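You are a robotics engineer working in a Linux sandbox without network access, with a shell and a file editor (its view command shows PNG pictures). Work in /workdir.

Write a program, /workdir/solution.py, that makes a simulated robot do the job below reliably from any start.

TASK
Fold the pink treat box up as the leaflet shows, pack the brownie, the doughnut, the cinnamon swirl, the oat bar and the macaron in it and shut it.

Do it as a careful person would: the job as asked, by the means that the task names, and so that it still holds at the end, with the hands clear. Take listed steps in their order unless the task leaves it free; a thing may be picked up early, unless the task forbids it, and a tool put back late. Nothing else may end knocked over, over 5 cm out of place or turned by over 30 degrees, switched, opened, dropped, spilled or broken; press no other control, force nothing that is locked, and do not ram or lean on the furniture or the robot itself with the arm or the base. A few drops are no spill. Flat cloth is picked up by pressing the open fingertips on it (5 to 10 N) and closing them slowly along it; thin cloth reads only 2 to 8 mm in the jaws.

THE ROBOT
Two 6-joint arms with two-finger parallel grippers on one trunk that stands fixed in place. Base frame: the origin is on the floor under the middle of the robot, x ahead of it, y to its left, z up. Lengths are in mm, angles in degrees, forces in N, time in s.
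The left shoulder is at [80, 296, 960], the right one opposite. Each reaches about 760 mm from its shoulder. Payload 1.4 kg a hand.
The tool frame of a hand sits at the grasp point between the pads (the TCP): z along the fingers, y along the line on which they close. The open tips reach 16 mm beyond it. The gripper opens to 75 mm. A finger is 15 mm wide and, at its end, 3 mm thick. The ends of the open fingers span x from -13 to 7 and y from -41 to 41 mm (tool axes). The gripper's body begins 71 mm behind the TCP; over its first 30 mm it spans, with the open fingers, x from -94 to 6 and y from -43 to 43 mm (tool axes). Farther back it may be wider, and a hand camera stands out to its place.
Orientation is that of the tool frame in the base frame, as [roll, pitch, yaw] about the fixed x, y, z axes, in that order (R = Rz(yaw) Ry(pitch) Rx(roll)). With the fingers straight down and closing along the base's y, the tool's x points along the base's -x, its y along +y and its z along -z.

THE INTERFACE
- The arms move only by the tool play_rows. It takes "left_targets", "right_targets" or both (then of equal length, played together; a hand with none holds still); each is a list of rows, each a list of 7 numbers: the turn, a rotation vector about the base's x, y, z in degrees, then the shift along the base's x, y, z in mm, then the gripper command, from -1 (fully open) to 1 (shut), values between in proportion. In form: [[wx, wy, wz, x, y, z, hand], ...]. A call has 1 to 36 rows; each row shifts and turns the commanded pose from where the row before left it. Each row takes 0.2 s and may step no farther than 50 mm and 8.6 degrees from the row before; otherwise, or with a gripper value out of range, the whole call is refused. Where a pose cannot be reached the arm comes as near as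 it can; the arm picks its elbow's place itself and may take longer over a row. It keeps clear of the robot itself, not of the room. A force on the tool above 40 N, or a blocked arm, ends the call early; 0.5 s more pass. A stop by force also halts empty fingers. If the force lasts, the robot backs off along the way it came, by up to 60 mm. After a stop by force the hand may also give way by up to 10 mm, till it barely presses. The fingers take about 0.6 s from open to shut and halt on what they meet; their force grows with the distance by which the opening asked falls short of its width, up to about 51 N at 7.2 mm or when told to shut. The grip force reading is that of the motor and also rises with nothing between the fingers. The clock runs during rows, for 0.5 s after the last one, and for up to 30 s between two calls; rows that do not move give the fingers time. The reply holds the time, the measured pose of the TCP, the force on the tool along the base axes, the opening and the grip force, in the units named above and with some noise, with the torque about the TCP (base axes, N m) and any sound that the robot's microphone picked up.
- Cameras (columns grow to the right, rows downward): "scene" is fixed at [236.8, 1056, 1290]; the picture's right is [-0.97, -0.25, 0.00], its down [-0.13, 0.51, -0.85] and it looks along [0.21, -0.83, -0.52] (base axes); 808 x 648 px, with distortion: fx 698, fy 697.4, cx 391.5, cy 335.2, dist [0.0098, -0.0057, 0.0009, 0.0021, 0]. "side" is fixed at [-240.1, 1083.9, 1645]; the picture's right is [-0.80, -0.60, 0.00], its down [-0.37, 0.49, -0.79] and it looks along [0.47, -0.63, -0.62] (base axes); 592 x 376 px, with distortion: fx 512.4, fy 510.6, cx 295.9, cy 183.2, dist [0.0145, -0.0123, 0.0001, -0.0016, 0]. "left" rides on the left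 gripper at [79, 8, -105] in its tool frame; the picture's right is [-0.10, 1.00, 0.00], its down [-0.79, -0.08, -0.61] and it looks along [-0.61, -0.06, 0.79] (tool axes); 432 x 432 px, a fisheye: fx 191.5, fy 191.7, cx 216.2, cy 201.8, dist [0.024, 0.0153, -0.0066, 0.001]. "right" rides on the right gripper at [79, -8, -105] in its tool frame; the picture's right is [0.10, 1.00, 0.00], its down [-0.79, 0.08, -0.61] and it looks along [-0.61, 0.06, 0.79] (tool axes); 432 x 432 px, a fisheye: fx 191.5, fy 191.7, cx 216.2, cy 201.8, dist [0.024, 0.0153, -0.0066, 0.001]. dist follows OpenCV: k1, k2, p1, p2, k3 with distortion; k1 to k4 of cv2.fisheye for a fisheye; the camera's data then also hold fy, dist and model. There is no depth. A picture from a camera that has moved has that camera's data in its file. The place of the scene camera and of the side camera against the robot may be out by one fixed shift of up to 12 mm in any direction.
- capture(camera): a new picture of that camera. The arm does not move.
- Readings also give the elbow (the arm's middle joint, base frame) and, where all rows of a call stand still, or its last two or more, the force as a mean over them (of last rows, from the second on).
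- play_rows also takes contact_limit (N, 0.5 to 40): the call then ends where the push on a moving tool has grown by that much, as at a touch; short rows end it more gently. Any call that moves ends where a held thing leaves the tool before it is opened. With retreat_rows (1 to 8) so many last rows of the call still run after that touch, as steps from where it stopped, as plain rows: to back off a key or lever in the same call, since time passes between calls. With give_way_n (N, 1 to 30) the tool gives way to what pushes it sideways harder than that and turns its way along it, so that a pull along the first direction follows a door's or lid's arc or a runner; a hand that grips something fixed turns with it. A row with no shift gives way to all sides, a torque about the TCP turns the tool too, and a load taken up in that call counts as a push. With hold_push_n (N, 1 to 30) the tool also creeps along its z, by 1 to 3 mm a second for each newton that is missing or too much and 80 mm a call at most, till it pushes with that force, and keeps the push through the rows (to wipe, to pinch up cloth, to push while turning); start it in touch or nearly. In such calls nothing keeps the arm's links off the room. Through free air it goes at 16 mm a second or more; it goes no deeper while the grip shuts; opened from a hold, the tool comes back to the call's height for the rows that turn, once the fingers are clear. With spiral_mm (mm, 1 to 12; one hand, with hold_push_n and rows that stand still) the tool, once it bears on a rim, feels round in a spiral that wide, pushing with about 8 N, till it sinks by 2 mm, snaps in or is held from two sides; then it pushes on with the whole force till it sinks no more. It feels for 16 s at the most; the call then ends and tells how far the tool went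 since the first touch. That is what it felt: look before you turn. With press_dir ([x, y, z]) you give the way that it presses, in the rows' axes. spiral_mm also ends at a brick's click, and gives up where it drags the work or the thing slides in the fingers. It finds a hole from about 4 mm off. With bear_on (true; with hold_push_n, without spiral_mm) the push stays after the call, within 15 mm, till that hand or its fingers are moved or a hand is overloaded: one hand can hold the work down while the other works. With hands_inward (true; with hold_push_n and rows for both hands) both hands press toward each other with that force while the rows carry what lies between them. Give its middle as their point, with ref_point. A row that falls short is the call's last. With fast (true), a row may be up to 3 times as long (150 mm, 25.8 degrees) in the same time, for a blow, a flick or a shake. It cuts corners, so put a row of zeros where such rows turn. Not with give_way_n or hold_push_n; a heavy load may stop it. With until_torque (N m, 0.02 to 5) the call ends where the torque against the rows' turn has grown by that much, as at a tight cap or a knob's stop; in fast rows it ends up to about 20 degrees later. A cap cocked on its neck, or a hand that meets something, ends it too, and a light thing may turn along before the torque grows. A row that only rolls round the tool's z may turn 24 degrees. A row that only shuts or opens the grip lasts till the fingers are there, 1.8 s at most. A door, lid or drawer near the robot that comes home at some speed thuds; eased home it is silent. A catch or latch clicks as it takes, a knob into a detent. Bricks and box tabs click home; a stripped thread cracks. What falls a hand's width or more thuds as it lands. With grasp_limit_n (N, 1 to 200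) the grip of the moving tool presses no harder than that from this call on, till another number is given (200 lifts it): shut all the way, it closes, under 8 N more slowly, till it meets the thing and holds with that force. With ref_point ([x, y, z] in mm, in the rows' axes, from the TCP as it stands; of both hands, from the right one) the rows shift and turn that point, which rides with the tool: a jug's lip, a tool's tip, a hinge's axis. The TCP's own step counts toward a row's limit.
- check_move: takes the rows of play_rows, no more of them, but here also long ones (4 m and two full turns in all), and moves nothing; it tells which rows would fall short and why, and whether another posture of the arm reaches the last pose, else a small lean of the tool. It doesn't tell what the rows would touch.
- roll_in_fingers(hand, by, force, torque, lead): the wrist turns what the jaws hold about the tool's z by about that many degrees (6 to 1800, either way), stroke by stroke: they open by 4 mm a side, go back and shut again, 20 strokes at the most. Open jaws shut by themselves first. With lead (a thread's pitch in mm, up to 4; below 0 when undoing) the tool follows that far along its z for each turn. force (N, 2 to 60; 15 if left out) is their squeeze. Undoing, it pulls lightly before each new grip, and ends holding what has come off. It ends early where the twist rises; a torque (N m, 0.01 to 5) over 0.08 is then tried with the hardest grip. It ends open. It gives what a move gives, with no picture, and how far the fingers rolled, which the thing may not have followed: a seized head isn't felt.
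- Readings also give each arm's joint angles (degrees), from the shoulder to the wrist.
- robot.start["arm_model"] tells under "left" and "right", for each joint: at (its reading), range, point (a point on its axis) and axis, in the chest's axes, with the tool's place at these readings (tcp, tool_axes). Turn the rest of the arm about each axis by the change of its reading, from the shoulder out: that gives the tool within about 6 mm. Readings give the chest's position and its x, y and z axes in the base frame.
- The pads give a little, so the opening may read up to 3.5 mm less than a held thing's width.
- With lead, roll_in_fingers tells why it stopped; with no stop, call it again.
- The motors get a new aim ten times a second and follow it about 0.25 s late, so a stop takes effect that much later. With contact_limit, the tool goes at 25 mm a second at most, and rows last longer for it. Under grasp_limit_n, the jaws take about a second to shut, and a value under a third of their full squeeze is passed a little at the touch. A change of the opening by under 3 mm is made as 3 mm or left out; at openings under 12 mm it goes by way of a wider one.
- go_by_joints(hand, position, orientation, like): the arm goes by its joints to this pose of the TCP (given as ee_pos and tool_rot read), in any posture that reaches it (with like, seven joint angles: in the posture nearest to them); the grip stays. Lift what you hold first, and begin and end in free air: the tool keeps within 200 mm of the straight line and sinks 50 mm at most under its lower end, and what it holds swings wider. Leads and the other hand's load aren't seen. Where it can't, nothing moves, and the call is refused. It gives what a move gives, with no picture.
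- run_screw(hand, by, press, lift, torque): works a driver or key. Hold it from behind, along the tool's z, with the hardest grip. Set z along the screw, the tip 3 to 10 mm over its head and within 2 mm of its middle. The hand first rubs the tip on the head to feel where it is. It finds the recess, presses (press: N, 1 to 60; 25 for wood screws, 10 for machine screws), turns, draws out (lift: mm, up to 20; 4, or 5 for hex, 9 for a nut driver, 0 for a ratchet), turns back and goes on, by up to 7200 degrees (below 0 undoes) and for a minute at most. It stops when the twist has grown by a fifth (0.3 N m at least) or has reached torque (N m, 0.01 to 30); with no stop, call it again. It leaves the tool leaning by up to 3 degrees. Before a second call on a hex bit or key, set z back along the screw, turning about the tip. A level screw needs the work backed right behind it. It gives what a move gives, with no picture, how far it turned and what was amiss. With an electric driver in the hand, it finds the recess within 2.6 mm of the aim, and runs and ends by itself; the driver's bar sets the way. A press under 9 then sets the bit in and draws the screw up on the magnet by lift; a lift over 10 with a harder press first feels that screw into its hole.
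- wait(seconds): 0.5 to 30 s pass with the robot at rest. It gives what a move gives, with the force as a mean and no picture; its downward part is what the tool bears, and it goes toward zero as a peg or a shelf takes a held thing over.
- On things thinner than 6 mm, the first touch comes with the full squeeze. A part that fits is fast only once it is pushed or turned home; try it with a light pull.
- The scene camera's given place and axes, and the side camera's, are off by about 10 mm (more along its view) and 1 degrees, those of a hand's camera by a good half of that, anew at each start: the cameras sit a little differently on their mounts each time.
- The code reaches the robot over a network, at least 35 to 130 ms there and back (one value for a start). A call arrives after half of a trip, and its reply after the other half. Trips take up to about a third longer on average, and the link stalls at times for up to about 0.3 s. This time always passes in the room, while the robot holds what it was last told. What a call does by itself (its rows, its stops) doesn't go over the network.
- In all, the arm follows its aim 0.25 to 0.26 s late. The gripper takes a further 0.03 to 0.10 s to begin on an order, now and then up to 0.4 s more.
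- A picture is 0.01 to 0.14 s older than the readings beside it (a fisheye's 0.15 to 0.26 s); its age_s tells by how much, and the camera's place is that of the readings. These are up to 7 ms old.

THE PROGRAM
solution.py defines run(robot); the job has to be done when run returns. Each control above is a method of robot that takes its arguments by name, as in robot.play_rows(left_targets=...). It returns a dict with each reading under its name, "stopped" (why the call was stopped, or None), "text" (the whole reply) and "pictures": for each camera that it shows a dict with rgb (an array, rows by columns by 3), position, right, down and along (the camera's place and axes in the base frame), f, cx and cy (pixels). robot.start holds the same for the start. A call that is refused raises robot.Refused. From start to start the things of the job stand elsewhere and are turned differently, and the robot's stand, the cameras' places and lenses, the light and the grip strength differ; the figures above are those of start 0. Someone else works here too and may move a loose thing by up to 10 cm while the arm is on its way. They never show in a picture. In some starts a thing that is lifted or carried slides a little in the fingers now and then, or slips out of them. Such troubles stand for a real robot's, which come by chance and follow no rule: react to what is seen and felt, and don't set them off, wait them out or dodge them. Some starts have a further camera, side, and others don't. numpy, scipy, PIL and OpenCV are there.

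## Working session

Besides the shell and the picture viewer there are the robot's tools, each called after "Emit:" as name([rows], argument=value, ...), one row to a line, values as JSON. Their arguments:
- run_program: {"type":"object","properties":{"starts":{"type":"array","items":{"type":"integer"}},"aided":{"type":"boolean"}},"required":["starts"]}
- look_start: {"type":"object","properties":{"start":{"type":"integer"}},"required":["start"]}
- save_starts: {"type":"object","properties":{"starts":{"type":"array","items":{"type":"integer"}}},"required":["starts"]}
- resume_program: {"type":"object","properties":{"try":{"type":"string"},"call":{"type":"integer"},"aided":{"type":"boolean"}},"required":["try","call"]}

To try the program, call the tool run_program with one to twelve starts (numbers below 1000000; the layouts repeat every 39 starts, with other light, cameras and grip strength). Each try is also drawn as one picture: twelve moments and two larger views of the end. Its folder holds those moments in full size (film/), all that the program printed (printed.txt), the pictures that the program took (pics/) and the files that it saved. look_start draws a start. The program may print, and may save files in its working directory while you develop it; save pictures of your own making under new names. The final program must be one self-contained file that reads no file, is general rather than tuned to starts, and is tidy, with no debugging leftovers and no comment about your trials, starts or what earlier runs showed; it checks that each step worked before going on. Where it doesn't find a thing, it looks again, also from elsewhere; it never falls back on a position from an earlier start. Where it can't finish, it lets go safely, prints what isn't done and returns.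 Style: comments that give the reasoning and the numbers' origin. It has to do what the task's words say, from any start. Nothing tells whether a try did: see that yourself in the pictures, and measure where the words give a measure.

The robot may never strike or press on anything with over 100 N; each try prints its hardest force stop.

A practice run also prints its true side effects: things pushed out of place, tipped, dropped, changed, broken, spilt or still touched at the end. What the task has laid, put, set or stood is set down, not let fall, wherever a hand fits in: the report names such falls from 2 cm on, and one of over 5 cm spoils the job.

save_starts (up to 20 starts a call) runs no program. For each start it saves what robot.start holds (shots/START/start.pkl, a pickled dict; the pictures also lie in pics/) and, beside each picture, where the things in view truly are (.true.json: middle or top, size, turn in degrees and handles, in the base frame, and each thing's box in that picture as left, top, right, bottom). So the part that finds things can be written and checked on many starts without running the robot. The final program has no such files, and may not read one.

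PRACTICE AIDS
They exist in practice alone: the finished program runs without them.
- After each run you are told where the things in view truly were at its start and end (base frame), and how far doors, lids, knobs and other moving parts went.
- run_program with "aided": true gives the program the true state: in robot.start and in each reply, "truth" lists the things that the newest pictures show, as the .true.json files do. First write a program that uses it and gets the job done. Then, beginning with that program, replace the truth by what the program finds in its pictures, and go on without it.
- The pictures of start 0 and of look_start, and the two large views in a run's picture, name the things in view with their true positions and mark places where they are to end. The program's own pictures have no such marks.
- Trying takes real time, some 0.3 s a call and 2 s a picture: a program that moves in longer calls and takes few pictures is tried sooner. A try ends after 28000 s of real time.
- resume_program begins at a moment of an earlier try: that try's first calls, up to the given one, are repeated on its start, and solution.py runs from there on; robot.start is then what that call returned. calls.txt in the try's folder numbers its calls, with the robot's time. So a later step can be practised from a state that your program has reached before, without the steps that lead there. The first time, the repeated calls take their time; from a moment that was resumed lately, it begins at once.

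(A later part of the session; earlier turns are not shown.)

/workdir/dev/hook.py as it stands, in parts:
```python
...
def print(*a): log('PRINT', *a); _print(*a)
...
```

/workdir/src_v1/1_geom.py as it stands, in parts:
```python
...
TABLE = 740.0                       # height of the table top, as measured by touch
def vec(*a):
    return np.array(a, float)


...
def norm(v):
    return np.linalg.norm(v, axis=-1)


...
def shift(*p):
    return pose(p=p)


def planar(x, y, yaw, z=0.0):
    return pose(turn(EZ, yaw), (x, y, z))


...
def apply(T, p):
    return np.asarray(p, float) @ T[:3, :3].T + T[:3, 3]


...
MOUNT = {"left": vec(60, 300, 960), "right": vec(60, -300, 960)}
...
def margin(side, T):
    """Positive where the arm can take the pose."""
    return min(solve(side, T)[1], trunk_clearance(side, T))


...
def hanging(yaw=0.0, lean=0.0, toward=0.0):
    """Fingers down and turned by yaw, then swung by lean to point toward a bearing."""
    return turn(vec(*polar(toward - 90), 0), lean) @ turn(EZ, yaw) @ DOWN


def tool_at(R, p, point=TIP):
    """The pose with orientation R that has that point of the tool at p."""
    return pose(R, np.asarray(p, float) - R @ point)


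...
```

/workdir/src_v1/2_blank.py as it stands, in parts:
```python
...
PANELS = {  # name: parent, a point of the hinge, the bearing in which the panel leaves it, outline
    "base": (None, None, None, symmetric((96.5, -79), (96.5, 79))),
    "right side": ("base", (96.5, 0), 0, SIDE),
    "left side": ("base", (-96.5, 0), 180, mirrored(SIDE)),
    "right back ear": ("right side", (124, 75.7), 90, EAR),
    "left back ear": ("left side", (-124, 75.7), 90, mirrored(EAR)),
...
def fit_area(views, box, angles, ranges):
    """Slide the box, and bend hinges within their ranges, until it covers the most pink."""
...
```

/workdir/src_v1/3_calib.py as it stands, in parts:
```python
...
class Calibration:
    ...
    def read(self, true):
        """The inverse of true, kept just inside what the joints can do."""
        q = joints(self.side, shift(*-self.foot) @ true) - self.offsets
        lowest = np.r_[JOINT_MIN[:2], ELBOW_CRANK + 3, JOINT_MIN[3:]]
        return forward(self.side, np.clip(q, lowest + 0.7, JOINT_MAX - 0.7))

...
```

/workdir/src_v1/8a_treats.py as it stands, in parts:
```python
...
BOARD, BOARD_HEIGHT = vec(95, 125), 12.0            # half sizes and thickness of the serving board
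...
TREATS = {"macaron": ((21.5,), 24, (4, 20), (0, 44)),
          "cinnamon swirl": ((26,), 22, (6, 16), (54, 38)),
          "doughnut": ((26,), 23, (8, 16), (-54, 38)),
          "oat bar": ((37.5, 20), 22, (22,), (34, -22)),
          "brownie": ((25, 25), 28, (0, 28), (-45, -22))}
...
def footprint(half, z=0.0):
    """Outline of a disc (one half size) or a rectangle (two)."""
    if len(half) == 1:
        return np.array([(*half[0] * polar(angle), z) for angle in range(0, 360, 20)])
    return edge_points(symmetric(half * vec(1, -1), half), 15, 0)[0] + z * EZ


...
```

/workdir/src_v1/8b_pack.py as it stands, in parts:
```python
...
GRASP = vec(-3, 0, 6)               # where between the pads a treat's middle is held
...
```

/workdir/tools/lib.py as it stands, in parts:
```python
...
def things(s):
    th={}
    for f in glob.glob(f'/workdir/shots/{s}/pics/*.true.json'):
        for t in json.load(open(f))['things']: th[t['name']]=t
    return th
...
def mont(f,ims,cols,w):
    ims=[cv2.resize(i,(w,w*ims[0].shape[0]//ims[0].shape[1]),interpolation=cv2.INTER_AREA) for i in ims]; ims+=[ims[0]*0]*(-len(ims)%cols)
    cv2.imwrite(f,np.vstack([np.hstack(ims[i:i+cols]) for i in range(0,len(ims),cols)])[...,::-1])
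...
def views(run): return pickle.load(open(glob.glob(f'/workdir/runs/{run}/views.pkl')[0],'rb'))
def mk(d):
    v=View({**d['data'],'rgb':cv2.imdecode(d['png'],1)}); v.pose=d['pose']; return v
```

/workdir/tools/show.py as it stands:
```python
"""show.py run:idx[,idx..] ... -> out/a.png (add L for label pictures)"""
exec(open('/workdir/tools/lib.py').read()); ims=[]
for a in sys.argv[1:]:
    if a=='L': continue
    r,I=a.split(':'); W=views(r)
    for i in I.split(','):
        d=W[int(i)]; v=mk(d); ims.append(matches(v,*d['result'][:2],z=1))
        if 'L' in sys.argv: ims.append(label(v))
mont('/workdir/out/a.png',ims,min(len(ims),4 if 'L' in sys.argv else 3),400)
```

```bash
cd /workdir && awk '$1>=905 && $1<=945' runs/094_start18/log.txt | cut -c1-150; grep -n "heard\|treats" runs/094_start18/log.txt | tail -32 | head -14 | cut -c1-150; awk '$2>=905 && $2<=990 && /capture/' runs/094_start18/calls.txt | tr '\n' ';'
```

```text
906   m l press_wall_top+20 p-5,-72,50 e3,13,17 F-1,-1,30 g0.0/41 | 410,158,-9
908   m l press_wall_top+20 p-5,-72,50 e3,14,18 F-1,1,28 g0.0/40 | 410,158,-9
910   m l press_wall_top+20 p-6,-72,48 e3,15,18 F0,1,30 g0.0/41 | 410,158,-9
912   m l press_wall_top+25 p0,-73,83 e0,0,-2 F-1,0,-0 g0.0/41 | 410,158,-9
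912 DONE raise the back wall RS=90 LS=89 RBE=88 LBE=88 RFE=90 LFE=90 FW=90 WT=88 IW=91 BW=27 RW=98 LW=94 FL=46 413,157,-9 
913 == 15 pack treat 1 of 5 (call 538)
918   t l park+4 p-137,265,210 e-1,-0,-0 F2,1,0 g74.9/0 | 410,158,-9
921   t r go+4 p65,-261,189 e-1,1,-1 F3,2,1 g74.9/0 | 410,158,-9
925   t r go+4 p131,-193,190 e-0,0,-1 F-1,-1,-1 g74.9/0 | 410,158,-9
925   treats c544 m4,-2,0(q0.70) c6,1,0(q0.41) d1,0,0(q0.64) o5,1,0/2(q0.72) b5,-1,0/-3(q0.82)
932   t r go+4 p240,-102,89 e-0,-0,-1 F5,4,-0 g74.9/0 | 410,158,-9
932   treats c546 m4,-2,0(q0.58) c-8,-7,0(q0.29) d1,0,0(q0.30) o5,1,0/2(q0.14) b5,-1,0/-3(q0.29)
936   t r go+4 p227,-113,92 e1,0,2 F-4,-3,-1 g74.9/0 | 410,158,-9
936   treats c548 m4,-2,0(q0.82) c-0,-5,0(q0.33) d3,-3,0(q0.62) o5,1,0/2(q0.00) b5,-1,0/-3(q0.10)
942   t r park+4 p-24,-567,190 e1,0,-0 F2,-0,-1 g74.9/0 | 410,158,-9
557:1067   treats c605 m4,-1,0(q0.58) o2,2,0/-0(q0.71) b1,-4,0/2(q0.77)
571:1100   treats c619 m4,-1,0(q0.36) b6,-3,0/-4(q0.69)
588:1143   treats c636 m3,-2,0(q0.77)
592:1155   treats c640 m-(q0.75)
594:1158   treats c642 m-(q0.00)
596:1160   treats c644 m-(q0.19)
598:1163   treats c646 m2,-4,-4(q0.80)
600:1172   ! heard : thud
603:1175   treats c650 m-(q0.00)
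605:1177   treats c652 m-(q0.00)
607:1180   treats c654 m-(q0.00)
609:1182   treats c656 m-(q0.00)
611:1186   treats c658 m-(q0.00)
614:1195   treats c661 m-(q0.01)
542 921.9 s capture;544 924.8 s capture;546 932.5 s capture;548 935.9 s capture;551 946.8 s capture;557 963.5 s capture;568 978.7 s capture;569 978.8 s capture;571 983.0 s capture;
```

```bash
cd /workdir && awk '$1>=1122 && $1<=1175' runs/094_start18/log.txt | cut -c1-150; ls runs/094_start18/pics | grep png | sed -n '135,175p' | tr '\n' ' '; sed -n '/^def mont/,/^def /p' tools/lib.py
```

```text
1122   m l put+11 p-46,-24,86 e-1,-1,-2 F-0,0,-1 g50.8/0 | 401,159,-8
1122 DONE pack treat 4 of 5 RS=90 LS=89 RBE=88 LBE=88 RFE=90 LFE=90 FW=90 WT=88 IW=91 BW=25 RW=98 LW=94 FL=46 406,159,-8 c(54,39,14/101) d(-57,41,14/5
1123 == 19 pack treat 5 of 5 (call 631)
1129   t l park+4 p-124,267,209 e1,2,-1 F-1,-0,-1 g74.6/0 | 401,159,-8
1134   t r go+4 p271,-192,63 e0,-1,3 F-3,-2,0 g74.9/0 | 401,159,-8
1140   m r rake+11 p206,-228,68 e0,1,-3 F-0,0,-1 g21.4/0 | 401,159,-8
1143   t r go+4 p135,-196,191 e-1,0,-1 F4,2,1 g74.9/0 | 401,159,-8
1143   treats c636 m3,-2,0(q0.77)
1147   t r go+4 p207,-231,63 e-2,0,2 F-4,-3,0 g74.9/0 | 401,159,-8
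1153   m r rake+11 p144,-268,69 e1,-0,-2 F2,1,-1 g22.1/0 | 401,159,-8
1155   t r go+4 p140,-191,192 e0,0,1 F-3,-3,-1 g74.9/0 | 401,159,-8
1155   treats c640 m-(q0.75)
1158   t r go+4 p-13,-67,190 e-2,1,-1 F2,4,-0 g74.9/0 | 401,159,-8
1158   treats c642 m-(q0.00)
1160   t r go+4 p41,-114,189 e-2,-0,-2 F3,2,1 g74.9/0 | 401,159,-8
1160   treats c644 m-(q0.19)
1163   t r go+4 p102,-264,191 e-1,-1,0 F-4,-2,-2 g74.9/0 | 401,159,-8
1163   treats c646 m2,-4,-4(q0.80)
1166   t r go+4 p142,-283,51 e-0,1,1 F-4,-1,0 g74.9/0 | 401,159,-8
1172   ! heard : thud
1172   m r rake+11 p76,-319,58 e-0,0,-2 F0,0,0 g22.1/0 | 401,159,-8
1175   t r go+4 p140,-190,193 e-0,1,1 F-4,-3,-2 g74.9/0 | 401,159,-8
1175   treats c650 m-(q0.00)
573_left.png 580_left.png 582_left.png 595_right.png 597_right.png 599_right.png 601_right.png 604_left.png 611_left.png 622_scene.png 623_side.png 625_right.png 628_left.png 634_left.png 638_left.png 642_right.png 644_right.png 652_right.png 656_right.png 660_right.png 666_right.png 670_right.png 675_left.png 682_left.png 686_left.png 692_right.png 697_right.png 699_right.png 701_right.png 703_right.png 707_right.png 709_right.png 711_right.png 713_right.png 715_right.png 718_left.png 723_scene.png 724_side.png 726_right.png 728_right.png 730_right.png def mont(f,ims,cols,w):
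    ims=[cv2.resize(i,(w,w*ims[0].shape[0]//ims[0].shape[1]),interpolation=cv2.INTER_AREA) for i in ims]; ims+=[ims[0]*0]*(-len(ims)%cols)
    cv2.imwrite(f,np.vstack([np.hstack(ims[i:i+cols]) for i in range(0,len(ims),cols)])[...,::-1])
def label(v): return np.uint8(np.dstack([v.pink,v.ground,v.pink*0])*255)
```

```bash
cd /workdir && python3 - <<'E'
exec(open('/workdir/tools/lib.py').read())
ims=[cv2.imread(f'runs/094_start18/pics/{n}.png')[...,::-1] for n in ('597_right','599_right','601_right','604_left','611_left','692_right')]
mont('out/a.png',ims,3,432)
E
```

```text
(no output)
```

View /workdir/out/a.png

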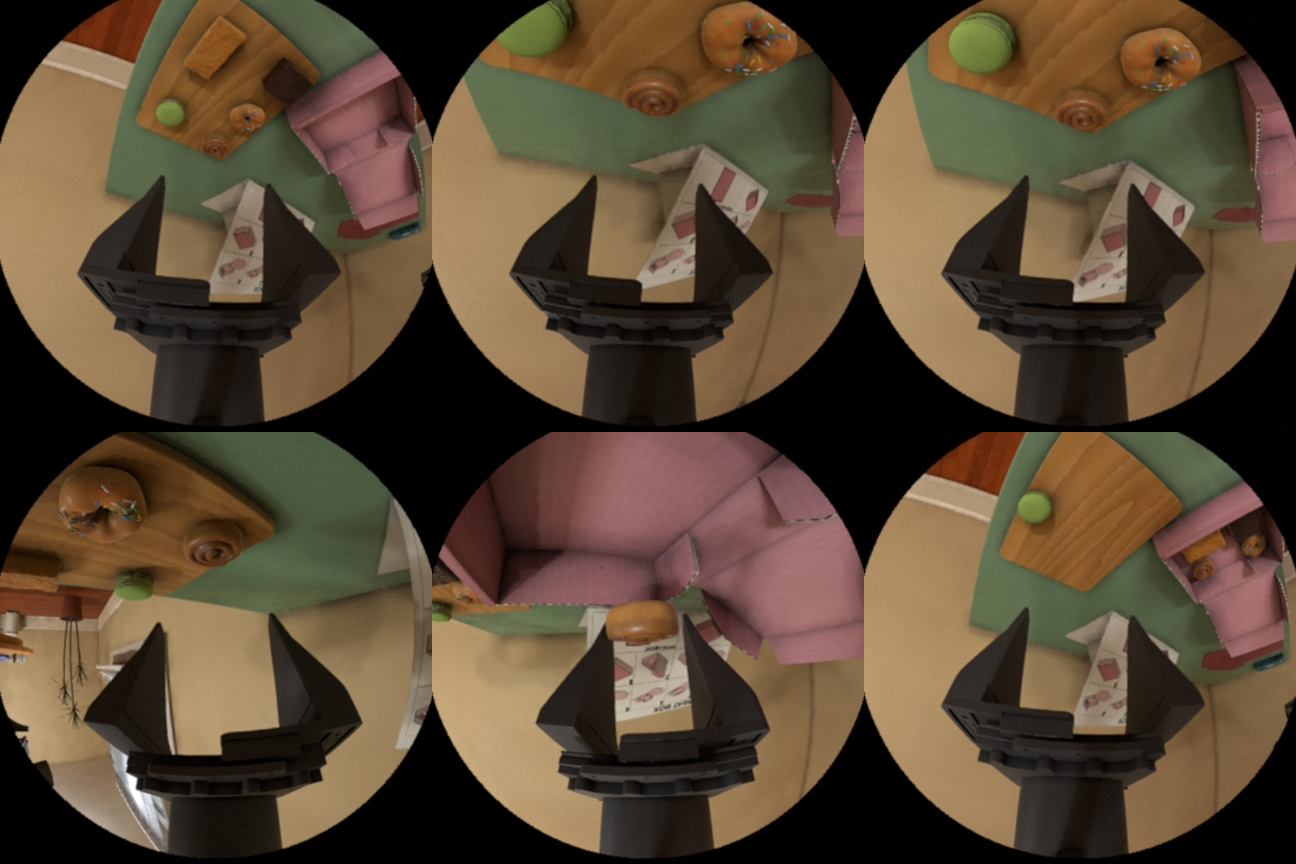

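```bash
cd /workdir && cat tools/tplan.py; cat > /tmp/a.py <<'E'
exec(open('/workdir/tools/lib.py').read())
for k in range(39):
    T=things(k); b=T['serving board']; B=planar(*b['centre'][:2],b['yaw'])
    pts=apply(B,footprint(BOARD-35))
    print(k, b['centre'][:2], 'Lmin %.0f'%norm(pts[:,:2]-MOUNT['left'][:2]).min(), ' '.join('%s%.0f/%.0f'%(n[0],norm(vec(*T[n]['centre'][:2])-MOUNT['left'][:2]),norm(vec(*T[n]['centre'][:2])-MOUNT['right'][:2])) for n in TREATS if n in T))
E
python3 /tmp/a.py
```

```text
exec(open('/workdir/tools/lib.py').read())
import types
L,R=[types.SimpleNamespace(side=s) for s in MOUNT]
for s in range(39):
    th=things(s); d=th['doughnut']; B=planar(*d['centre'][:2],d['yaw'],TABLE)@shift(55,0,0); P=apply(B,footprint(BOARD)); P=P[abs(P[:,0]-390)<125]
    y=max(140,P[:,1].max()+110) if len(P) else 140
    p=Packer(Box(None,planar(390,y,0,TABLE)),None,L,R); p.board=B; r=[]; t0=time.time()
    for t in p.waiting: t.pose=planar(*th[t.name]['centre'][:2],th[t.name]['yaw'],752)
    for t in list(p.waiting):
        e,a,g,rel=p.plan(t); t.pose=p.box.pose@rel@inv(g); r.append(f"{t.name[0]}{a.side[0].upper()}{np.degrees(np.arccos(-g[2,2])):.0f}/{np.degrees(np.arccos(min(1,t.pose[2,2]))):.0f}:{e:.0f}")
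    print(s,round(y),*r,end=' || ' if s%2==0 else '\n')
print(time.time()-t0,[apply(inv(p.box.pose),t.pose[:3,3]) for t in p.waiting])Traceback (most recent call last):
  File "/tmp/a.py", line 3, in <module>
    T=things(k); b=T['serving board']; B=planar(*b['centre'][:2],b['yaw'])
                   ~^^^^^^^^^^^^^^^^^
KeyError: 'serving board'
```

```bash
cd /workdir && cat > /tmp/a.py <<'E'
exec(open('/workdir/tools/lib.py').read())
for k in range(39):
    T=things(k); d=T['doughnut']; B=planar(*d['centre'][:2],d['yaw'],TABLE)@shift(55,0,0)
    pts=apply(B,footprint(BOARD-35))
    print(k, 'L%.0f'%(norm(pts[:,:2]-MOUNT['left'][:2]).min()/10), ' '.join('%s%.0f/%.0f'%(n[0],norm(vec(*T[n]['centre'][:2])-MOUNT['left'][:2])/10,norm(vec(*T[n]['centre'][:2])-MOUNT['right'][:2])/10) for n in TREATS if n in T),end='\n' if k%2 else ' | ')
print([(l,max(r for r in range(400,760,5) if min(margin('right',tool_at(hanging(0,l,0),(60+r,-300,TABLE+z),GRASP)) for z in (26,96))>3)) for l in (0,12,22,30,38,46)])
E
python3 /tmp/a.py
```

```text
0 L42 m44/41 c53/36 d56/45 o49/53 b59/53 | 1 L43 m60/38 c54/45 d48/37 o54/27 b43/31
2 L53 m71/53 c66/59 d60/51 o63/42 b53/44 | 3 L48 m51/39 c60/35 d62/44 o56/51 b66/52
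4 L39 m43/46 c47/37 d53/43 o53/54 b60/50 | 5 L44 m61/35 c54/42 d49/34 o55/24 b45/28
6 L45 m63/50 c58/56 d51/48 o56/39 b46/41 | 7 L45 m48/42 c55/35 d60/43 o56/52 b65/52
8 L50 m68/58 c62/62 d56/54 o61/46 b51/46 | 9 L50 m68/50 c64/56 d57/48 o61/38 b51/41
10 L59 m77/49 c72/53 d66/45 o70/37 b60/37 | 11 L45 m62/43 c56/49 d51/42 o56/32 b46/35
12 L50 m52/29 c60/22 d64/31 o59/40 b69/39 | 13 L37 m55/36 c50/44 d43/38 o48/26 b38/33
14 L38 m41/35 c47/25 d53/31 o51/42 b59/38 | 15 L37 m47/52 c38/45 d45/40 o56/46 b52/36
16 L60 m70/63 c61/53 d68/52 o79/62 b75/52 | 17 L48 m50/48 c59/47 d61/55 o53/60 b64/63
18 L48 m66/58 c63/65 d56/57 o57/47 b48/51 | 19 L51 m68/57 c61/60 d56/52 o62/45 b52/44
20 L52 m70/53 c64/58 d58/50 o63/41 b53/42 | 21 L54 m72/50 c66/54 d60/46 o65/38 b55/38
22 L52 m70/46 c64/50 d58/42 o63/34 b53/35 | 23 L50 m66/41 c59/45 d54/37 o61/29 b50/30
24 L36 m54/40 c48/48 d42/41 o47/30 b37/36 | 25 L47 m63/35 c55/41 d51/33 o58/24 b47/25
26 L53 m71/46 c66/51 d60/43 o64/34 b54/35 | 27 L42 m59/34 c54/41 d48/35 o52/23 b42/29
28 L61 m63/39 c72/40 d74/48 o66/51 b77/56 | 29 L49 m67/47 c62/53 d56/46 o59/35 b50/39
30 L52 m55/43 c62/38 d67/46 o63/54 b72/55 | 31 L57 m75/53 c71/58 d64/51 o66/41 b57/43
32 L44 m62/49 c58/55 d51/48 o54/38 b45/42 | 33 L39 m55/36 c47/42 d43/35 o51/24 b40/28
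34 L50 m68/52 c63/57 d57/49 o61/40 b51/42 | 35 L35 m37/38 c46/30 d49/37 o44/48 b54/45
36 L54 m72/50 c67/55 d61/47 o65/38 b55/39 | 37 L38 m55/45 c48/52 d43/44 o49/34 b39/38
38 L56 m74/42 c69/47 d63/40 o66/30 b57/32 | [(0, 470), (12, 525), (22, 570), (30, 605), (38, 640), (46, 670)]
```

```bash
cd /workdir && tools/lg 094_start0 17 | cut -c1-140 | head -14; grep -h "DONE pack treat 5" runs/09[1-4]*/log.txt | sed 's/.*FL=//' ; for s in 0 14 16 28 38; do grep -B1 "pick+13" runs/094_start$s/log.txt | grep treats | awk '{printf "%s ", $4}'; echo; done
```

```text
## 094_start0
924 == 17 pack treat 3 of 5 (call 532)
928 treats c534 d2,-6,0(q0.64) o2,-8,0/-2(q0.62) b0,-7,0/-3(q0.73)
941 treats c537 d-3,-4,0(q0.57) o2,-8,0/-2(q0.49) b-4,-4,0/0(q0.61)
944 m l pick+13 p62,-270,20 e-1,1,2 F-2,2,0 g74.5/0 | 391,178,-1
947 m l pick+14 p63,-271,20 e-1,-0,2 F3,-2,2 g44.1/4 | 391,178,-1
948 m l pick+15 p63,-271,20 e-1,-0,2 F3,-1,1 g44.1/4 | 391,178,-1
950 m l put+3 p63,-271,81 e-0,0,-2 F-2,2,-0 g44.1/3 | 391,178,-1
956 look l put+6 #101 d6 n168 a0.99 z-0.0 err -0.1,-4.7,0.0
957 m l put+8 p-50,26,79 e-1,-0,-1 F1,-0,-0 g44.1/3 | 391,178,-1
959 m l put+10 p-53,21,9 e-0,-1,0 F0,-0,1 g44.1/4 | 391,178,-1
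961 m l put+11 p-54,22,88 e-1,0,-1 F0,-0,-1 g53.1/0 | 391,178,-1
961 DONE pack treat 3 of 5 RS=90 LS=89 RBE=87 LBE=88 RFE=90 LFE=90 FW=90 WT=88 IW=92 BW=27 RW=98 LW=97 FL=45 391,173,-1 m(1,43,15/-158) c(49
46 398,133,1 m(-0,45,15/-89) c(58,39,14/-36) d(-51,40,14/-89) o(33,-23,14/-1) b(-44,-16,17/-90)
45 394,177,-2 m(1,43,15/-158) c(49,43,14/168) d(-48,21,14/172) o(29,-22,14/180) b(-44,-33,17/180)
45 389,129,0 m(1,39,15/-134) c(50,38,14/57) d(-53,36,14/-133) o(35,-21,14/-180) b(-43,-19,17/90)
44 392,137,-0 m(0,45,15/159) c(54,41,14/67) d(-51,42,14/12) o(34,-21,14/0) b(-44,-20,17/90)
45 388,141,-0 m(0,45,15/116) c(53,40,14/170) d(-54,41,14/116) o(33,-21,14/180) b(-45,-17,17/180)
44 388,123,-4 m(2,44,15/-28) c(59,41,14/-47) d(-52,41,14/48) o(34,-20,14/-1) b(-46,-19,17/-90)
m-1,-8,0(q0.91) c0,-5,0(q0.42) d-3,-4,0(q0.57) o2,-4,0/-0(q0.71) b1,-6,0/-2(q0.84) 
m5,-7,0(q0.87) c3,-2,0(q0.53) d1,-2,0(q0.69) o3,-3,0/-2(q0.67) b2,-2,0/-1(q0.83) 
m-12,-2,0(q0.65) m-12,-2,0(q0.05) m-12,-2,0(q0.00) m-8,-1,0(q0.80) o-8,-2,0/-2(q0.62) 
m3,0,0(q0.84) c4,6,0(q0.48) d4,2,0(q0.61) o6,2,0/-1(q0.61) b2,2,0/1(q0.75) 
m2,3,0(q0.82) c-0,6,0(q0.43) d2,4,0(q0.59) o2,5,0/2(q0.67) b3,1,0/1(q0.80) 
```

```bash
cd /workdir && tools/lg 094_start28 20 | cut -c1-140 | head -24; tools/lg 094_start14 20 | cut -c1-140 | head -24
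```

```text
## 094_start28
1220 == 20 shut the lid (call 673)
1226 look l swing_over+12 #116 d3 n241 a0.97 z-2.7 err 1.2,5.7,0.6
1228 look l swing_over+12 #118 d-1 n0 a0.57 z0.0 err 1.2,1.7,1.2
1228 PRINT shut the lid: the box does not look as it should
1240 look l swing_over+12 #119 d4 n255 a0.97 z-2.1 err 0.7,5.7,0.5
1242 look l swing_over+12 #121 d-1 n0 a0.45 z0.0 err 0.7,1.7,0.5
1242 PRINT shut the lid: the box does not look as it should
1254 look l swing_over+12 #122 d4 n262 a0.97 z-1.8 err 1.3,6.5,0.9
1256 look l swing_over+12 #124 d-1 n0 a0.52 z0.0 err 1.3,4.5,0.9
1256 PRINT shut the lid: the box does not look as it should
1267 look l swing_over+12 #125 d4 n252 a0.97 z-1.7 err 1.2,6.2,-0.2
1269 look l swing_over+12 #127 d-1 n0 a0.52 z0.0 err 1.2,2.2,-0.2
1269 PRINT shut the lid: the box does not look as it should
1279 FAIL shut the lid
## 094_start14
1305 == 20 shut the lid (call 715)
1313 look l swing_over+12 #132 d6 n126 a0.91 z0.6 err 4.2,3.1,-0.4
1315 look l swing_over+12 #133 d8 n0 a0.86 z0.0 err 4.2,3.1,-0.4
1320 look r swing_over+14 #134 d7 n104 a0.98 z-0.8 err 7.3,-2.5,-0.3
1324 look r swing_over+14 #135 d5 n95 a0.96 z-0.4 err 3.0,-4.0,-0.7
1325 m r swing_over+15 p0,-80,32 e-0,-1,-0 F-2,-2,1 g0.0/44 | 381,127,1
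1329 m l swing_over+18 p0,123,165 e0,4,-3 F2,1,-1 g0.0/44 | 381,128,1 LID=7 FL=57
1330 m l swing_over+20 p-1,82,126 e-0,2,-1 F0,1,0 g0.0/44 | 381,127,1
1335 m l swing_over+22 p-0,45,78 e-2,-5,5 F1,-1,3 g0.0/44 | 382,126,0 BW=87 LID=68
1337 m r tuck+11 p-0,-144,97 e-1,0,0 F-0,-1,-1 g0.0/44 | 382,126,0 RBE=89
1337 look r tuck+12 #136 d7 n112 a0.96 z-1.3 err 2.8,-2.3,0.3 BW=90(87) LID=66(68) FL=58(57)
1340 m r tuck+13 p0,-109,78 e-1,1,1 F-2,-3,-0 g0.0/44 | 382,126,0
1340 look r tuck+14 #137 d2 n38 a0.95 z0.3 err 2.8,-2.3,0.3 BW=89(87) LID=60(68) FL=52(57)
1346 m r tuck+17 p1,-53,50 e-1,-3,-1 F0,-3,2 g0.0/44 | 384,138,1 LID=75 FL=98
1351 m l tuck+20 p-1,10,67 e-2,4,4 F-0,6,9 g0.0/44 | 384,128,1 BW=90 LID=81 FL=114
1353 m r tuck+22 p1,-108,106 e0,1,-1 F-1,0,-1 g0.0/44 | 383,121,1 BW=87 LID=86 FL=92
1362 m l press_home+2 p2,-40,56 e1,-1,3 F0,-1,2 g0.0/44 | 383,121,1 LID=93 FL=87
1371 m l press_home+4 p1,-40,133 e-0,0,-2 F-1,-0,-1 g0.0/44 | 383,121,1
1378 look l shut+11 #138 d6 n126 a0.93 z-0.3 err 4.0,-2.1,-0.2 BW=86(88) LID=34(93) FL=82(86)
1380 PRINT shut the lid: the lid stands at only 34 degrees
1391 look l swing_over+12 #139 d6 n257 a0.93 z-0.3 err 9.1,-3.1,-0.2 BW=86(88) LID=52(93) FL=81(86)
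1394 look l swing_over+12 #140 d3 n61 a0.99 z-0.2 err 6.6,-3.3,-0.4 BW=84(88) LID=89(93) FL=81(86)
1399 look r swing_over+14 #141 d2 n77 a0.98 z-0.6 err 8.6,-3.1,-0.4 BW=90(88) LID=76(93) FL=83(86)
```

```bash
cd /workdir && python3 tools/show.py 094_start28:116,117 094_start14:133,138,139,136
```

```text
(no output)
```

View /workdir/out/a.png

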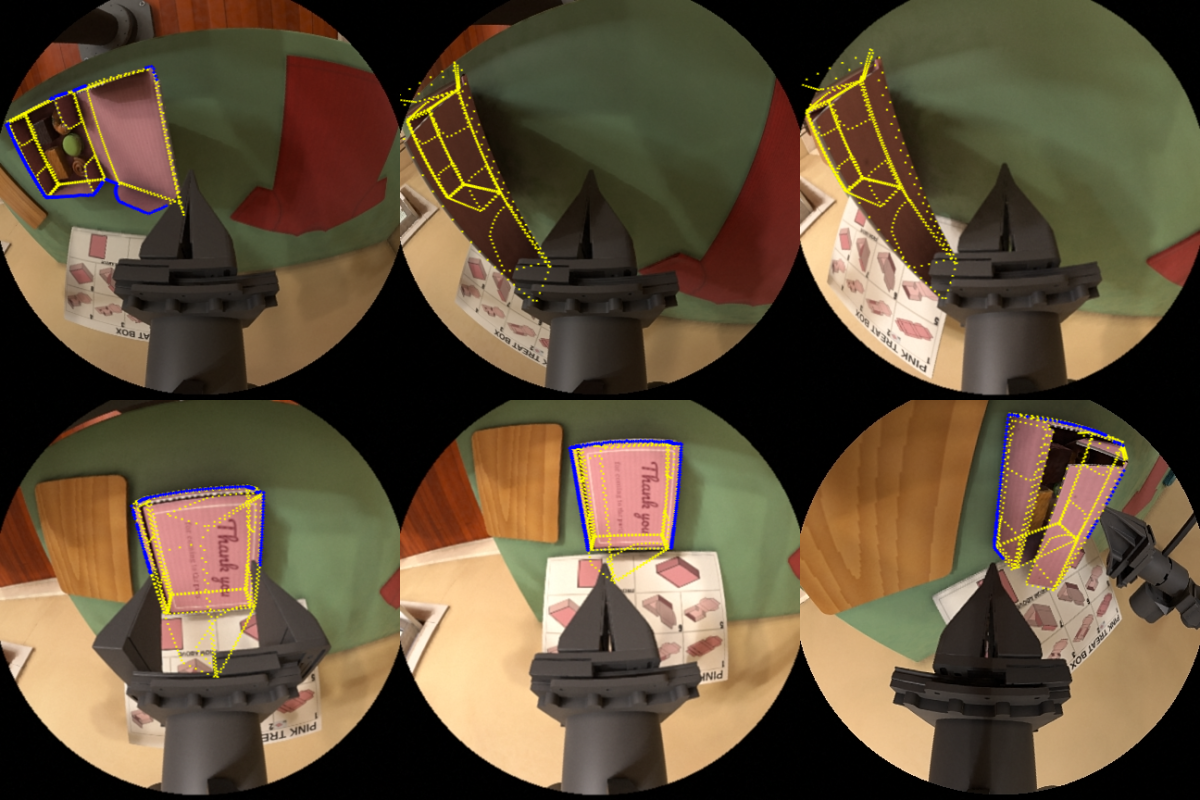

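```bash
cd /workdir && python3 - <<'E'
exec(open('/workdir/tools/lib.py').read())
import glob
fs=['runs/094_start18/pics/723_scene.png',sorted(glob.glob('runs/094_start14/pics/8*_scene.png'))[0]]
mont('out/a.png',[cv2.imread(f)[...,::-1] for f in fs],2,560)
E
```

```text
(no output)
```

View /workdir/out/a.png

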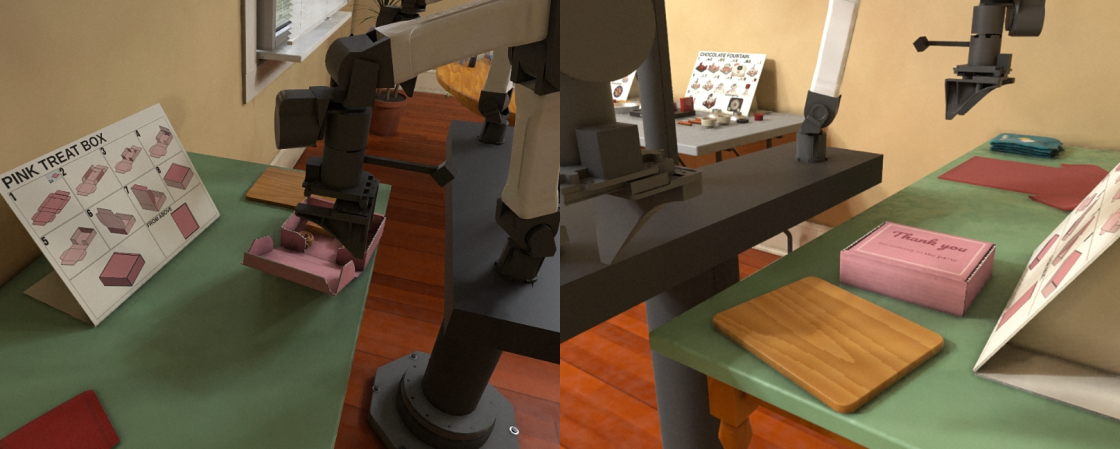

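```bash
cd /workdir && tools/lg 094_start15 10 | grep -B3 PRINT | cut -c1-150; tools/lg 094_start14 10 | grep -B3 PRINT | cut -c1-150
```

```text
506 m r roll_inner_wall+36 p-59,-73,41 e24,33,29 F1,1,13 g62.6/1 | 380,257,-1 RS=82 LS=82 WT=13 IW=106
508 m l lock_front+19 p15,166,86 e9,16,-14 F-3,-1,1 g0.0/40 | 379,256,-1 IW=112
512 m r let_front_wall_go+2 p-78,-140,98 e-23,-33,-27 F-1,-2,-1 g74.9/0 | 351,224,-2 LS=80 LFE=87 FW=62 WT=5 IW=72
512 PRINT lock the front wall: right arm: row 3 (row 3: the arm would meet the robot's body; short by 3.0 mm and 0.0 degrees)
--
586 m r roll_inner_wall+42 p-56,-79,16 e-1,-3,-1 F-1,-1,2 g4.9/47 | 384,256,1
588 m l lock_front+19 p7,146,100 e-0,-1,0 F-3,-2,-1 g0.0/41 | 385,258,1
591 m r let_front_wall_go+2 p-54,-107,123 e1,1,-2 F0,4,1 g74.9/0 | 384,268,0 LS=58 LFE=86 FW=50 WT=0 IW=32
591 PRINT lock the front wall: the double wall is not between the fingers
--
666 m r roll_inner_wall+36 p-58,-56,50 e26,44,29 F0,2,16 g65.1/2 | 384,268,0
669 m r roll_inner_wall+36 p-57,-56,50 e27,44,29 F1,2,15 g65.1/2 | 384,268,0 IW=82
671 m l lock_front+19 p4,149,100 e-0,-0,-0 F-3,-1,0 g0.0/42 | 384,268,0
671 PRINT lock the front wall: the inner wall does not go down
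--
743 m l lock_front+19 p8,164,85 e7,16,-15 F-2,-0,1 g0.0/40 | 371,202,4 WT=10 IW=120
744 ! right hand out of reach, approached as far as the arm can : row 1 (row 1: the arm would meet the robot's body; short by 7.0 mm and 2.0 degrees)
744 m r let_front_wall_go+2 p-71,-113,22 e-16,-6,-103 F0,2,2 g43.8/57 | 373,199,2 WT=6 IW=129
744 PRINT lock the front wall: right arm: row 1 (row 1: the arm would meet the robot's body; short by 7.0 mm and 2.0 degrees)
532 m r roll_inner_wall+42 p-66,-69,28 e-11,7,11 F-1,-1,30 g5.3/51 | 380,140,0 z743
533 ! left hand out of reach, approached as far as the arm can : row 4 (row 4: the arm would meet the other arm; short by 6.0 mm and 2.0 degrees)
533 m l lock_front+19 p5,38,92 e3,-123,-8 F-1,0,-1 g0.0/39 | 380,140,0 z745 WT=-4
533 PRINT lock the front wall: left arm: row 4 (row 4: the arm would meet the other arm; short by 6.0 mm and 2.0 degrees)
--
577 look r roll_inner_wall+11 #65 d24 n75 a0.91 z2.0 err -6.2,-25.7,-0.5 FW=66(50) WT=10(1) IW=15(16)
580 look r roll_inner_wall+11 #66 d25 n180 a0.96 z-2.8 err 4.2,-3.3,-0.7 FW=87(50) WT=10(1) IW=16(16)
583 m l lock_front+19 p-6,151,99 e-1,-0,-1 F1,0,-0 g0.0/42 | 381,146,0
583 PRINT lock the front wall: the box does not stay in its place
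--
665 m r roll_inner_wall+36 p-59,-71,51 e7,31,13 F1,0,23 g65.0/0 | 380,146,0
667 ! left hand out of reach, approached as far as the arm can : row 5 (row 5: the arm would meet the other arm; short by 10.0 mm and 2.0 degrees)
667 m l lock_front+19 p1,32,90 e3,-120,-10 F-1,1,-1 g0.0/44 | 380,146,0 IW=78
667 PRINT lock the front wall: left arm: row 5 (row 5: the arm would meet the other arm; short by 10.0 mm and 2.0 degrees)
```

```bash
cd /workdir && for s in 15 14 16; do grep "DONE raise the front" runs/094_start$s/log.txt | cut -c1-140; tools/lg 094_start$s 10 "roll_inner|PRINT" | sed '/PRINT/q' | cut -c1-120 | sed 's/roll_inner_wall//' | head -19; done
```

```text
461 DONE raise the front wall RS=79 LS=79 RBE=89 LBE=88 RFE=89 LFE=89 FW=49 IW=26 385,308,-2 
## 094_start15
491 look r +11 #55 d5 n175 a0.99 z-2.1 err 0.6,-5.0,0.3
495 look r +11 #56 d2 n209 a0.98 z0.1 err 0.2,-4.7,-0.2
501 m r +27 p-54,-72,57 e9,18,15 F-1,-1,8 g70.3/0 | 380,257,-1 LFE=91 FW=90 WT=11 IW=86
505 m r +36 p-59,-72,46 e26,25,25 F4,3,10 g65.5/2 | 380,257,-1 IW=102
506 m r +36 p-59,-73,41 e24,33,29 F1,1,13 g62.6/1 | 380,257,-1 RS=82 LS=82 WT=13 IW=106
512 PRINT lock the front wall: right arm: row 3 (row 3: the arm would meet the robot's body; short by 3.0 mm and 0.0 deg
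469 DONE raise the front wall RS=80 LS=79 RBE=82 LBE=88 RFE=89 LFE=88 FW=49 IW=24 390,207,3 
## 094_start14
499 look r +11 #55 d1 n99 a0.89 z-2.5 err 5.7,-1.5,-0.7
502 look r +11 #56 d18 n174 a0.95 z0.2 err 4.5,-19.9,-1.1
506 look r +11 #57 d9 n56 a0.95 z0.7 err 7.7,-26.9,-0.4
509 look r +11 #58 d11 n163 a0.94 z0.4 err 4.6,-18.0,-1.2
515 m r +27 p-59,-91,50 e-0,0,1 F-1,-2,0 g69.4/0 | 380,142,0
519 m r +36 p-65,-99,31 e3,11,1 F0,-0,0 g58.5/1 | 380,142,0 LS=76 LFE=73 FW=44 IW=27
523 m r +41 p-63,-81,26 e-8,-13,4 F-1,-4,12 g28.3/6 | 380,141,0
525 m r +41 p-62,-79,28 e-7,-6,11 F-3,-4,26 g19.3/14 | 380,141,0 LS=64 LFE=79 FW=69 IW=17
529 m r +41 p-65,-71,28 e-10,5,11 F-0,-1,29 g8.1/5 | 380,141,0
531 m r +41 p-66,-69,28 e-11,7,11 F-1,-1,29 g5.3/52 | 380,140,0 z743 LFE=89 FW=90 WT=-6
532 m r +42 p-66,-69,28 e-11,7,11 F-1,-1,30 g5.3/51 | 380,140,0 z743
533 PRINT lock the front wall: left arm: row 4 (row 4: the arm would meet the other arm; short by 6.0 mm and 2.0 degrees
495 DONE raise the front wall RS=80 LS=79 RBE=89 LBE=89 RFE=88 LFE=89 FW=49 IW=25 387,186,-1 
## 094_start16
522 look r +11 #60 d5 n160 a0.98 z-2.3 err -7.1,-5.1,-0.3
525 look r +11 #61 d4 n169 a0.97 z0.4 err -9.2,-3.3,-0.8
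532 m r +27 p-55,-75,55 e4,16,6 F-1,-0,4 g70.2/1 | 395,143,0 FW=87 WT=11 IW=88
536 m r +36 p-57,-74,48 e9,25,6 F1,2,6 g64.4/2 | 395,143,0 WT=8 IW=101
538 m r +36 p-56,-76,39 e11,30,5 F1,3,5 g61.9/2 | 395,143,0 RS=82 LS=82 FW=90 WT=10 IW=110
541 m r +36 p-56,-79,33 e12,34,6 F1,4,7 g58.3/3 | 395,143,0 WT=15 IW=115
544 m r +36 p-57,-81,29 e11,37,6 F1,4,5 g53.6/2 | 395,142,0 RS=85 LS=85 WT=18 IW=119
546 m r +36 p-56,-82,25 e11,38,5 F1,5,5 g49.3/2 | 395,142,0 WT=23
549 m r +36 p-56,-85,22 e11,37,3 F1,5,3 g45.7/3 | 395,141,0 WT=26 IW=125
552 m r +41 p-55,-73,24 e0,-5,2 F-1,-4,5 g28.1/1 | 395,138,2 WT=22
554 m r +41 p-55,-78,22 e0,-5,5 F-2,-3,8 g19.4/9 | 395,138,2 RS=87 LS=87 WT=36
556 m r +41 p-55,-82,21 e0,-6,4 F-0,-3,5 g10.1/18 | 395,138,2 WT=53 IW=123
558 m r +41 p-55,-82,20 e0,-6,3 F1,-1,8 g8.3/54 | 395,138,1 WT=57
559 m r +42 p-55,-82,20 e0,-6,3 F1,-0,9 g8.3/55 | 395,138,1
560 m r +44 p-55,-82,21 e0,-6,2 F1,0,4 g8.6/18 | 395,138,1 IW=121
```

```bash
cd /workdir && cat tools/show.py | head -20; python3 tools/show.py 094_start14:55,56,65 L && cp out/a.png out/b.png; python3 tools/show.py 094_start14:55,56,65 && python3 -c "
import cv2,numpy as np
a=cv2.imread('out/a.png');b=cv2.imread('out/b.png');print(a.shape,b.shape)
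cv2.imwrite('out/a.png',b if b.shape[0]>a.shape[0] else np.vstack([a,b]))"
```

```text
"""show.py run:idx[,idx..] ... -> out/a.png (add L for label pictures)"""
exec(open('/workdir/tools/lib.py').read()); ims=[]
for a in sys.argv[1:]:
    if a=='L': continue
    r,I=a.split(':'); W=views(r)
    for i in I.split(','):
        d=W[int(i)]; v=mk(d); ims.append(matches(v,*d['result'][:2],z=1))
        if 'L' in sys.argv: ims.append(label(v))
mont('/workdir/out/a.png',ims,min(len(ims),4 if 'L' in sys.argv else 3),400)
(400, 1200, 3) (800, 1600, 3)
```

View /workdir/out/a.png

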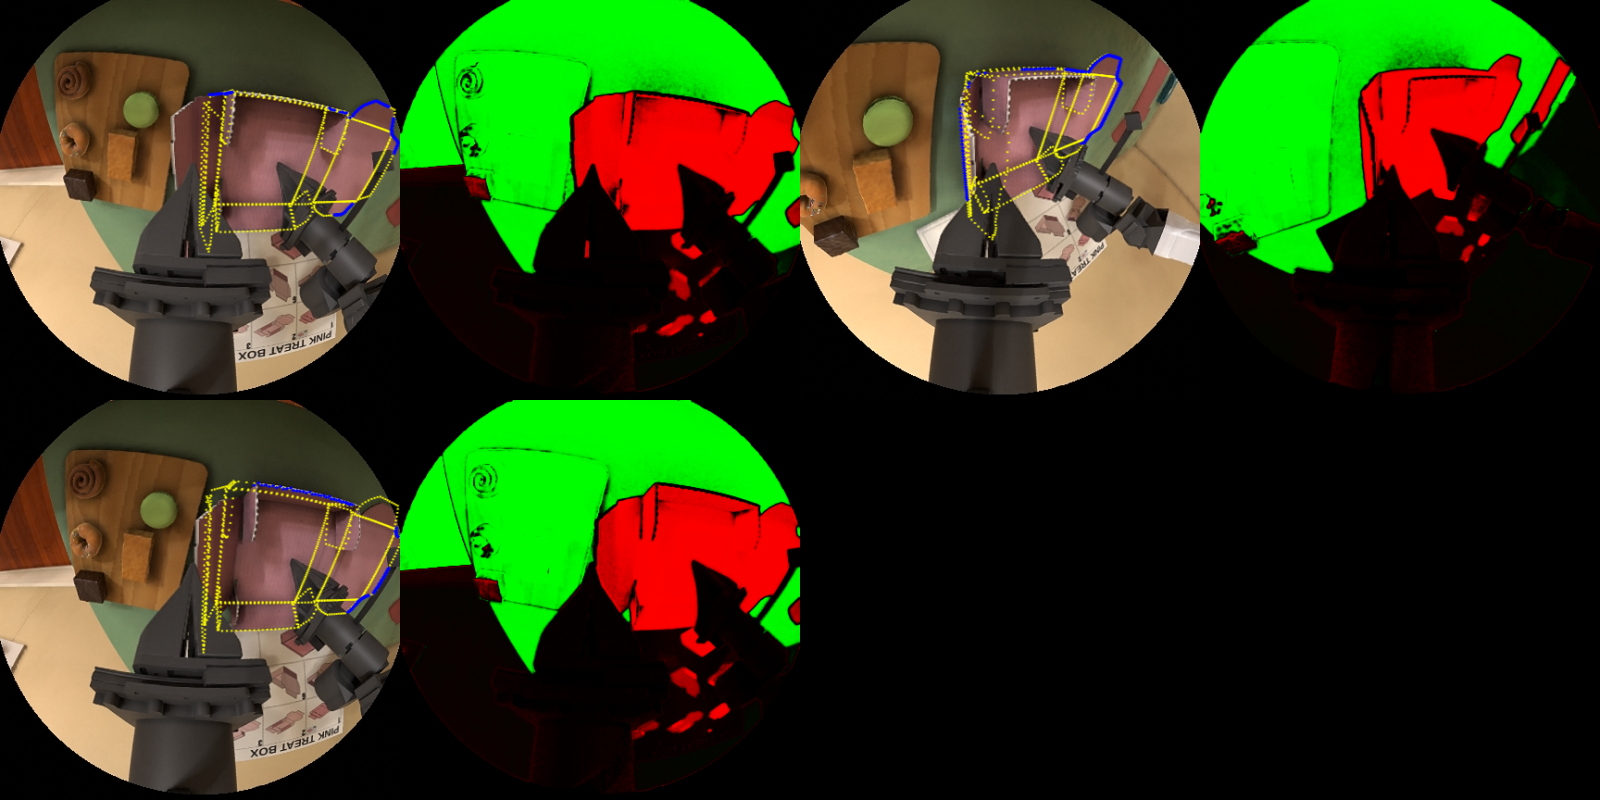

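```bash
cd /workdir && cat > tools/tang.py <<'E'
exec(open('/workdir/tools/lib.py').read())
import glob
TN = {n: 'pink treat box ' + {'flap': 'lid flap', 'left wing': 'left lid wing', 'right wing': 'right lid wing'}.get(n, n) for n in PANELS}
SH = {n: ''.join(w[0] for w in n.split()).upper() for n in PANELS}
tot=0
for r in sorted(glob.glob('/workdir/runs/'+sys.argv[1]+'*')):
    r=r.split('/')[-1]; W=views(r); out=[]; prev=None
    for i,d in enumerate(W):
        fresh = d['ranges'] and (prev is None or any(abs(d['angles'][n]-prev['result'][1][n])>1e-6 for n in d['ranges']))
        prev=d
        if not fresh: continue
        tot+=1; v=mk(d); t={n:d['truth'][TN[n]]['now'] for n in d['ranges']}
        e=max(abs(d['result'][1][n]-t[n]) for n in t); x=max(abs(d['angles'][n]-t[n]) for n in t)
        if e>7 or x>11:
            gain=fit_area([v],d['box'],d['angles'],d['ranges'])[2]-fit_area([v],d['box'],d['angles'],{})[2]
            n=max(t,key=lambda n:max(abs(d['result'][1][n]-t[n]),abs(d['angles'][n]-t[n])))
            out.append(f"#{i}{SH[n]} x{d['angles'][n]:.0f} f{d['result'][1][n]:.0f} t{t[n]:.0f} g{gain:.0f}")
    print(r[9:],' | '.join(out))
print(tot)
E
python3 tools/tang.py 094
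```

```text
0 
14 #75IW x40 f35 t46 g42 | #139L x92 f52 t93 g151 | #146F x30 f30 t86 g912 | #155F x31 f34 t85 g875
15 #64WT x6 f9 t0 g47 | #70WT x18 f13 t1 g27
16 
18 
28 
38 
9 
18
```

```bash
cd /workdir && sed -i "s/fresh = d\['ranges'\] and .*/fresh = d['ranges'] and (prev is None or prev['ranges'] is not d['ranges'])/; s/tot+=1; v=mk(d);/tot+=1; v=mk(d); d['result']=v.track(d['box'],d['angles'],d['ranges']);/" tools/tang.py && python3 tools/tang.py 094
```

```text
0 #83LW x0 f12 t0 g81 | #94LW x90 f87 t97 g122
14 #14LS x12 f15 t1 g-117 | #44RS x78 f68 t80 g77 | #49FW x48 f66 t49 g412 | #75IW x40 f35 t46 g42 | #95RW x12 f1 t0 g44 | #108LW x0 f15 t1 g26 | #110LW x12 f0 t0 g88 | #122LW x90 f87 t96 g139 | #136F x44 f58 t57 g1342 | #138L x91 f34 t93 g858 | #143L x62 f68 t94 g1575 | #145L x91 f38 t94 g1334 | #152L x62 f69 t94 g1621 | #154L x91 f37 t94 g1377 | #163L x62 f69 t94 g1570 | #165L x91 f35 t94 g1262
15 #38LS x79 f69 t79 g-93 | #41LS x75 f72 t80 g-12 | #64WT x6 f9 t0 g47 | #70WT x18 f13 t1 g27
16 #14LS x12 f2 t0 g4 | #46LS x78 f72 t80 g-15 | #85LW x0 f11 t0 g78 | #87LW x12 f15 t0 g-98 | #113F x44 f57 t56 g420
18 #17LS x12 f16 t1 g-74 | #43LS x76 f68 t78 g-120 | #87RW x90 f90 t98 g0 | #91LW x0 f30 t0 g-14 | #93LW x12 f19 t-0 g59
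28 #41LS x75 f72 t79 g-21 | #91RW x90 f91 t99 g41 | #95LW x0 f24 t0 g65
38 #8RS x12 f23 t13 g-71 | #19LS x12 f0 t0 g2 | #89LW x0 f8 t0 g25 | #91LW x12 f8 t1 g12 | #100LW x90 f86 t95 g82 | #114F x44 f58 t56 g415 | #116F x88 f54 t87 g-26
9 #17LS x12 f19 t0 g-187 | #20LS x12 f24 t0 g-556 | #31LS x12 f4 t0 g20 | #34LS x12 f20 t1 g-214
238
```

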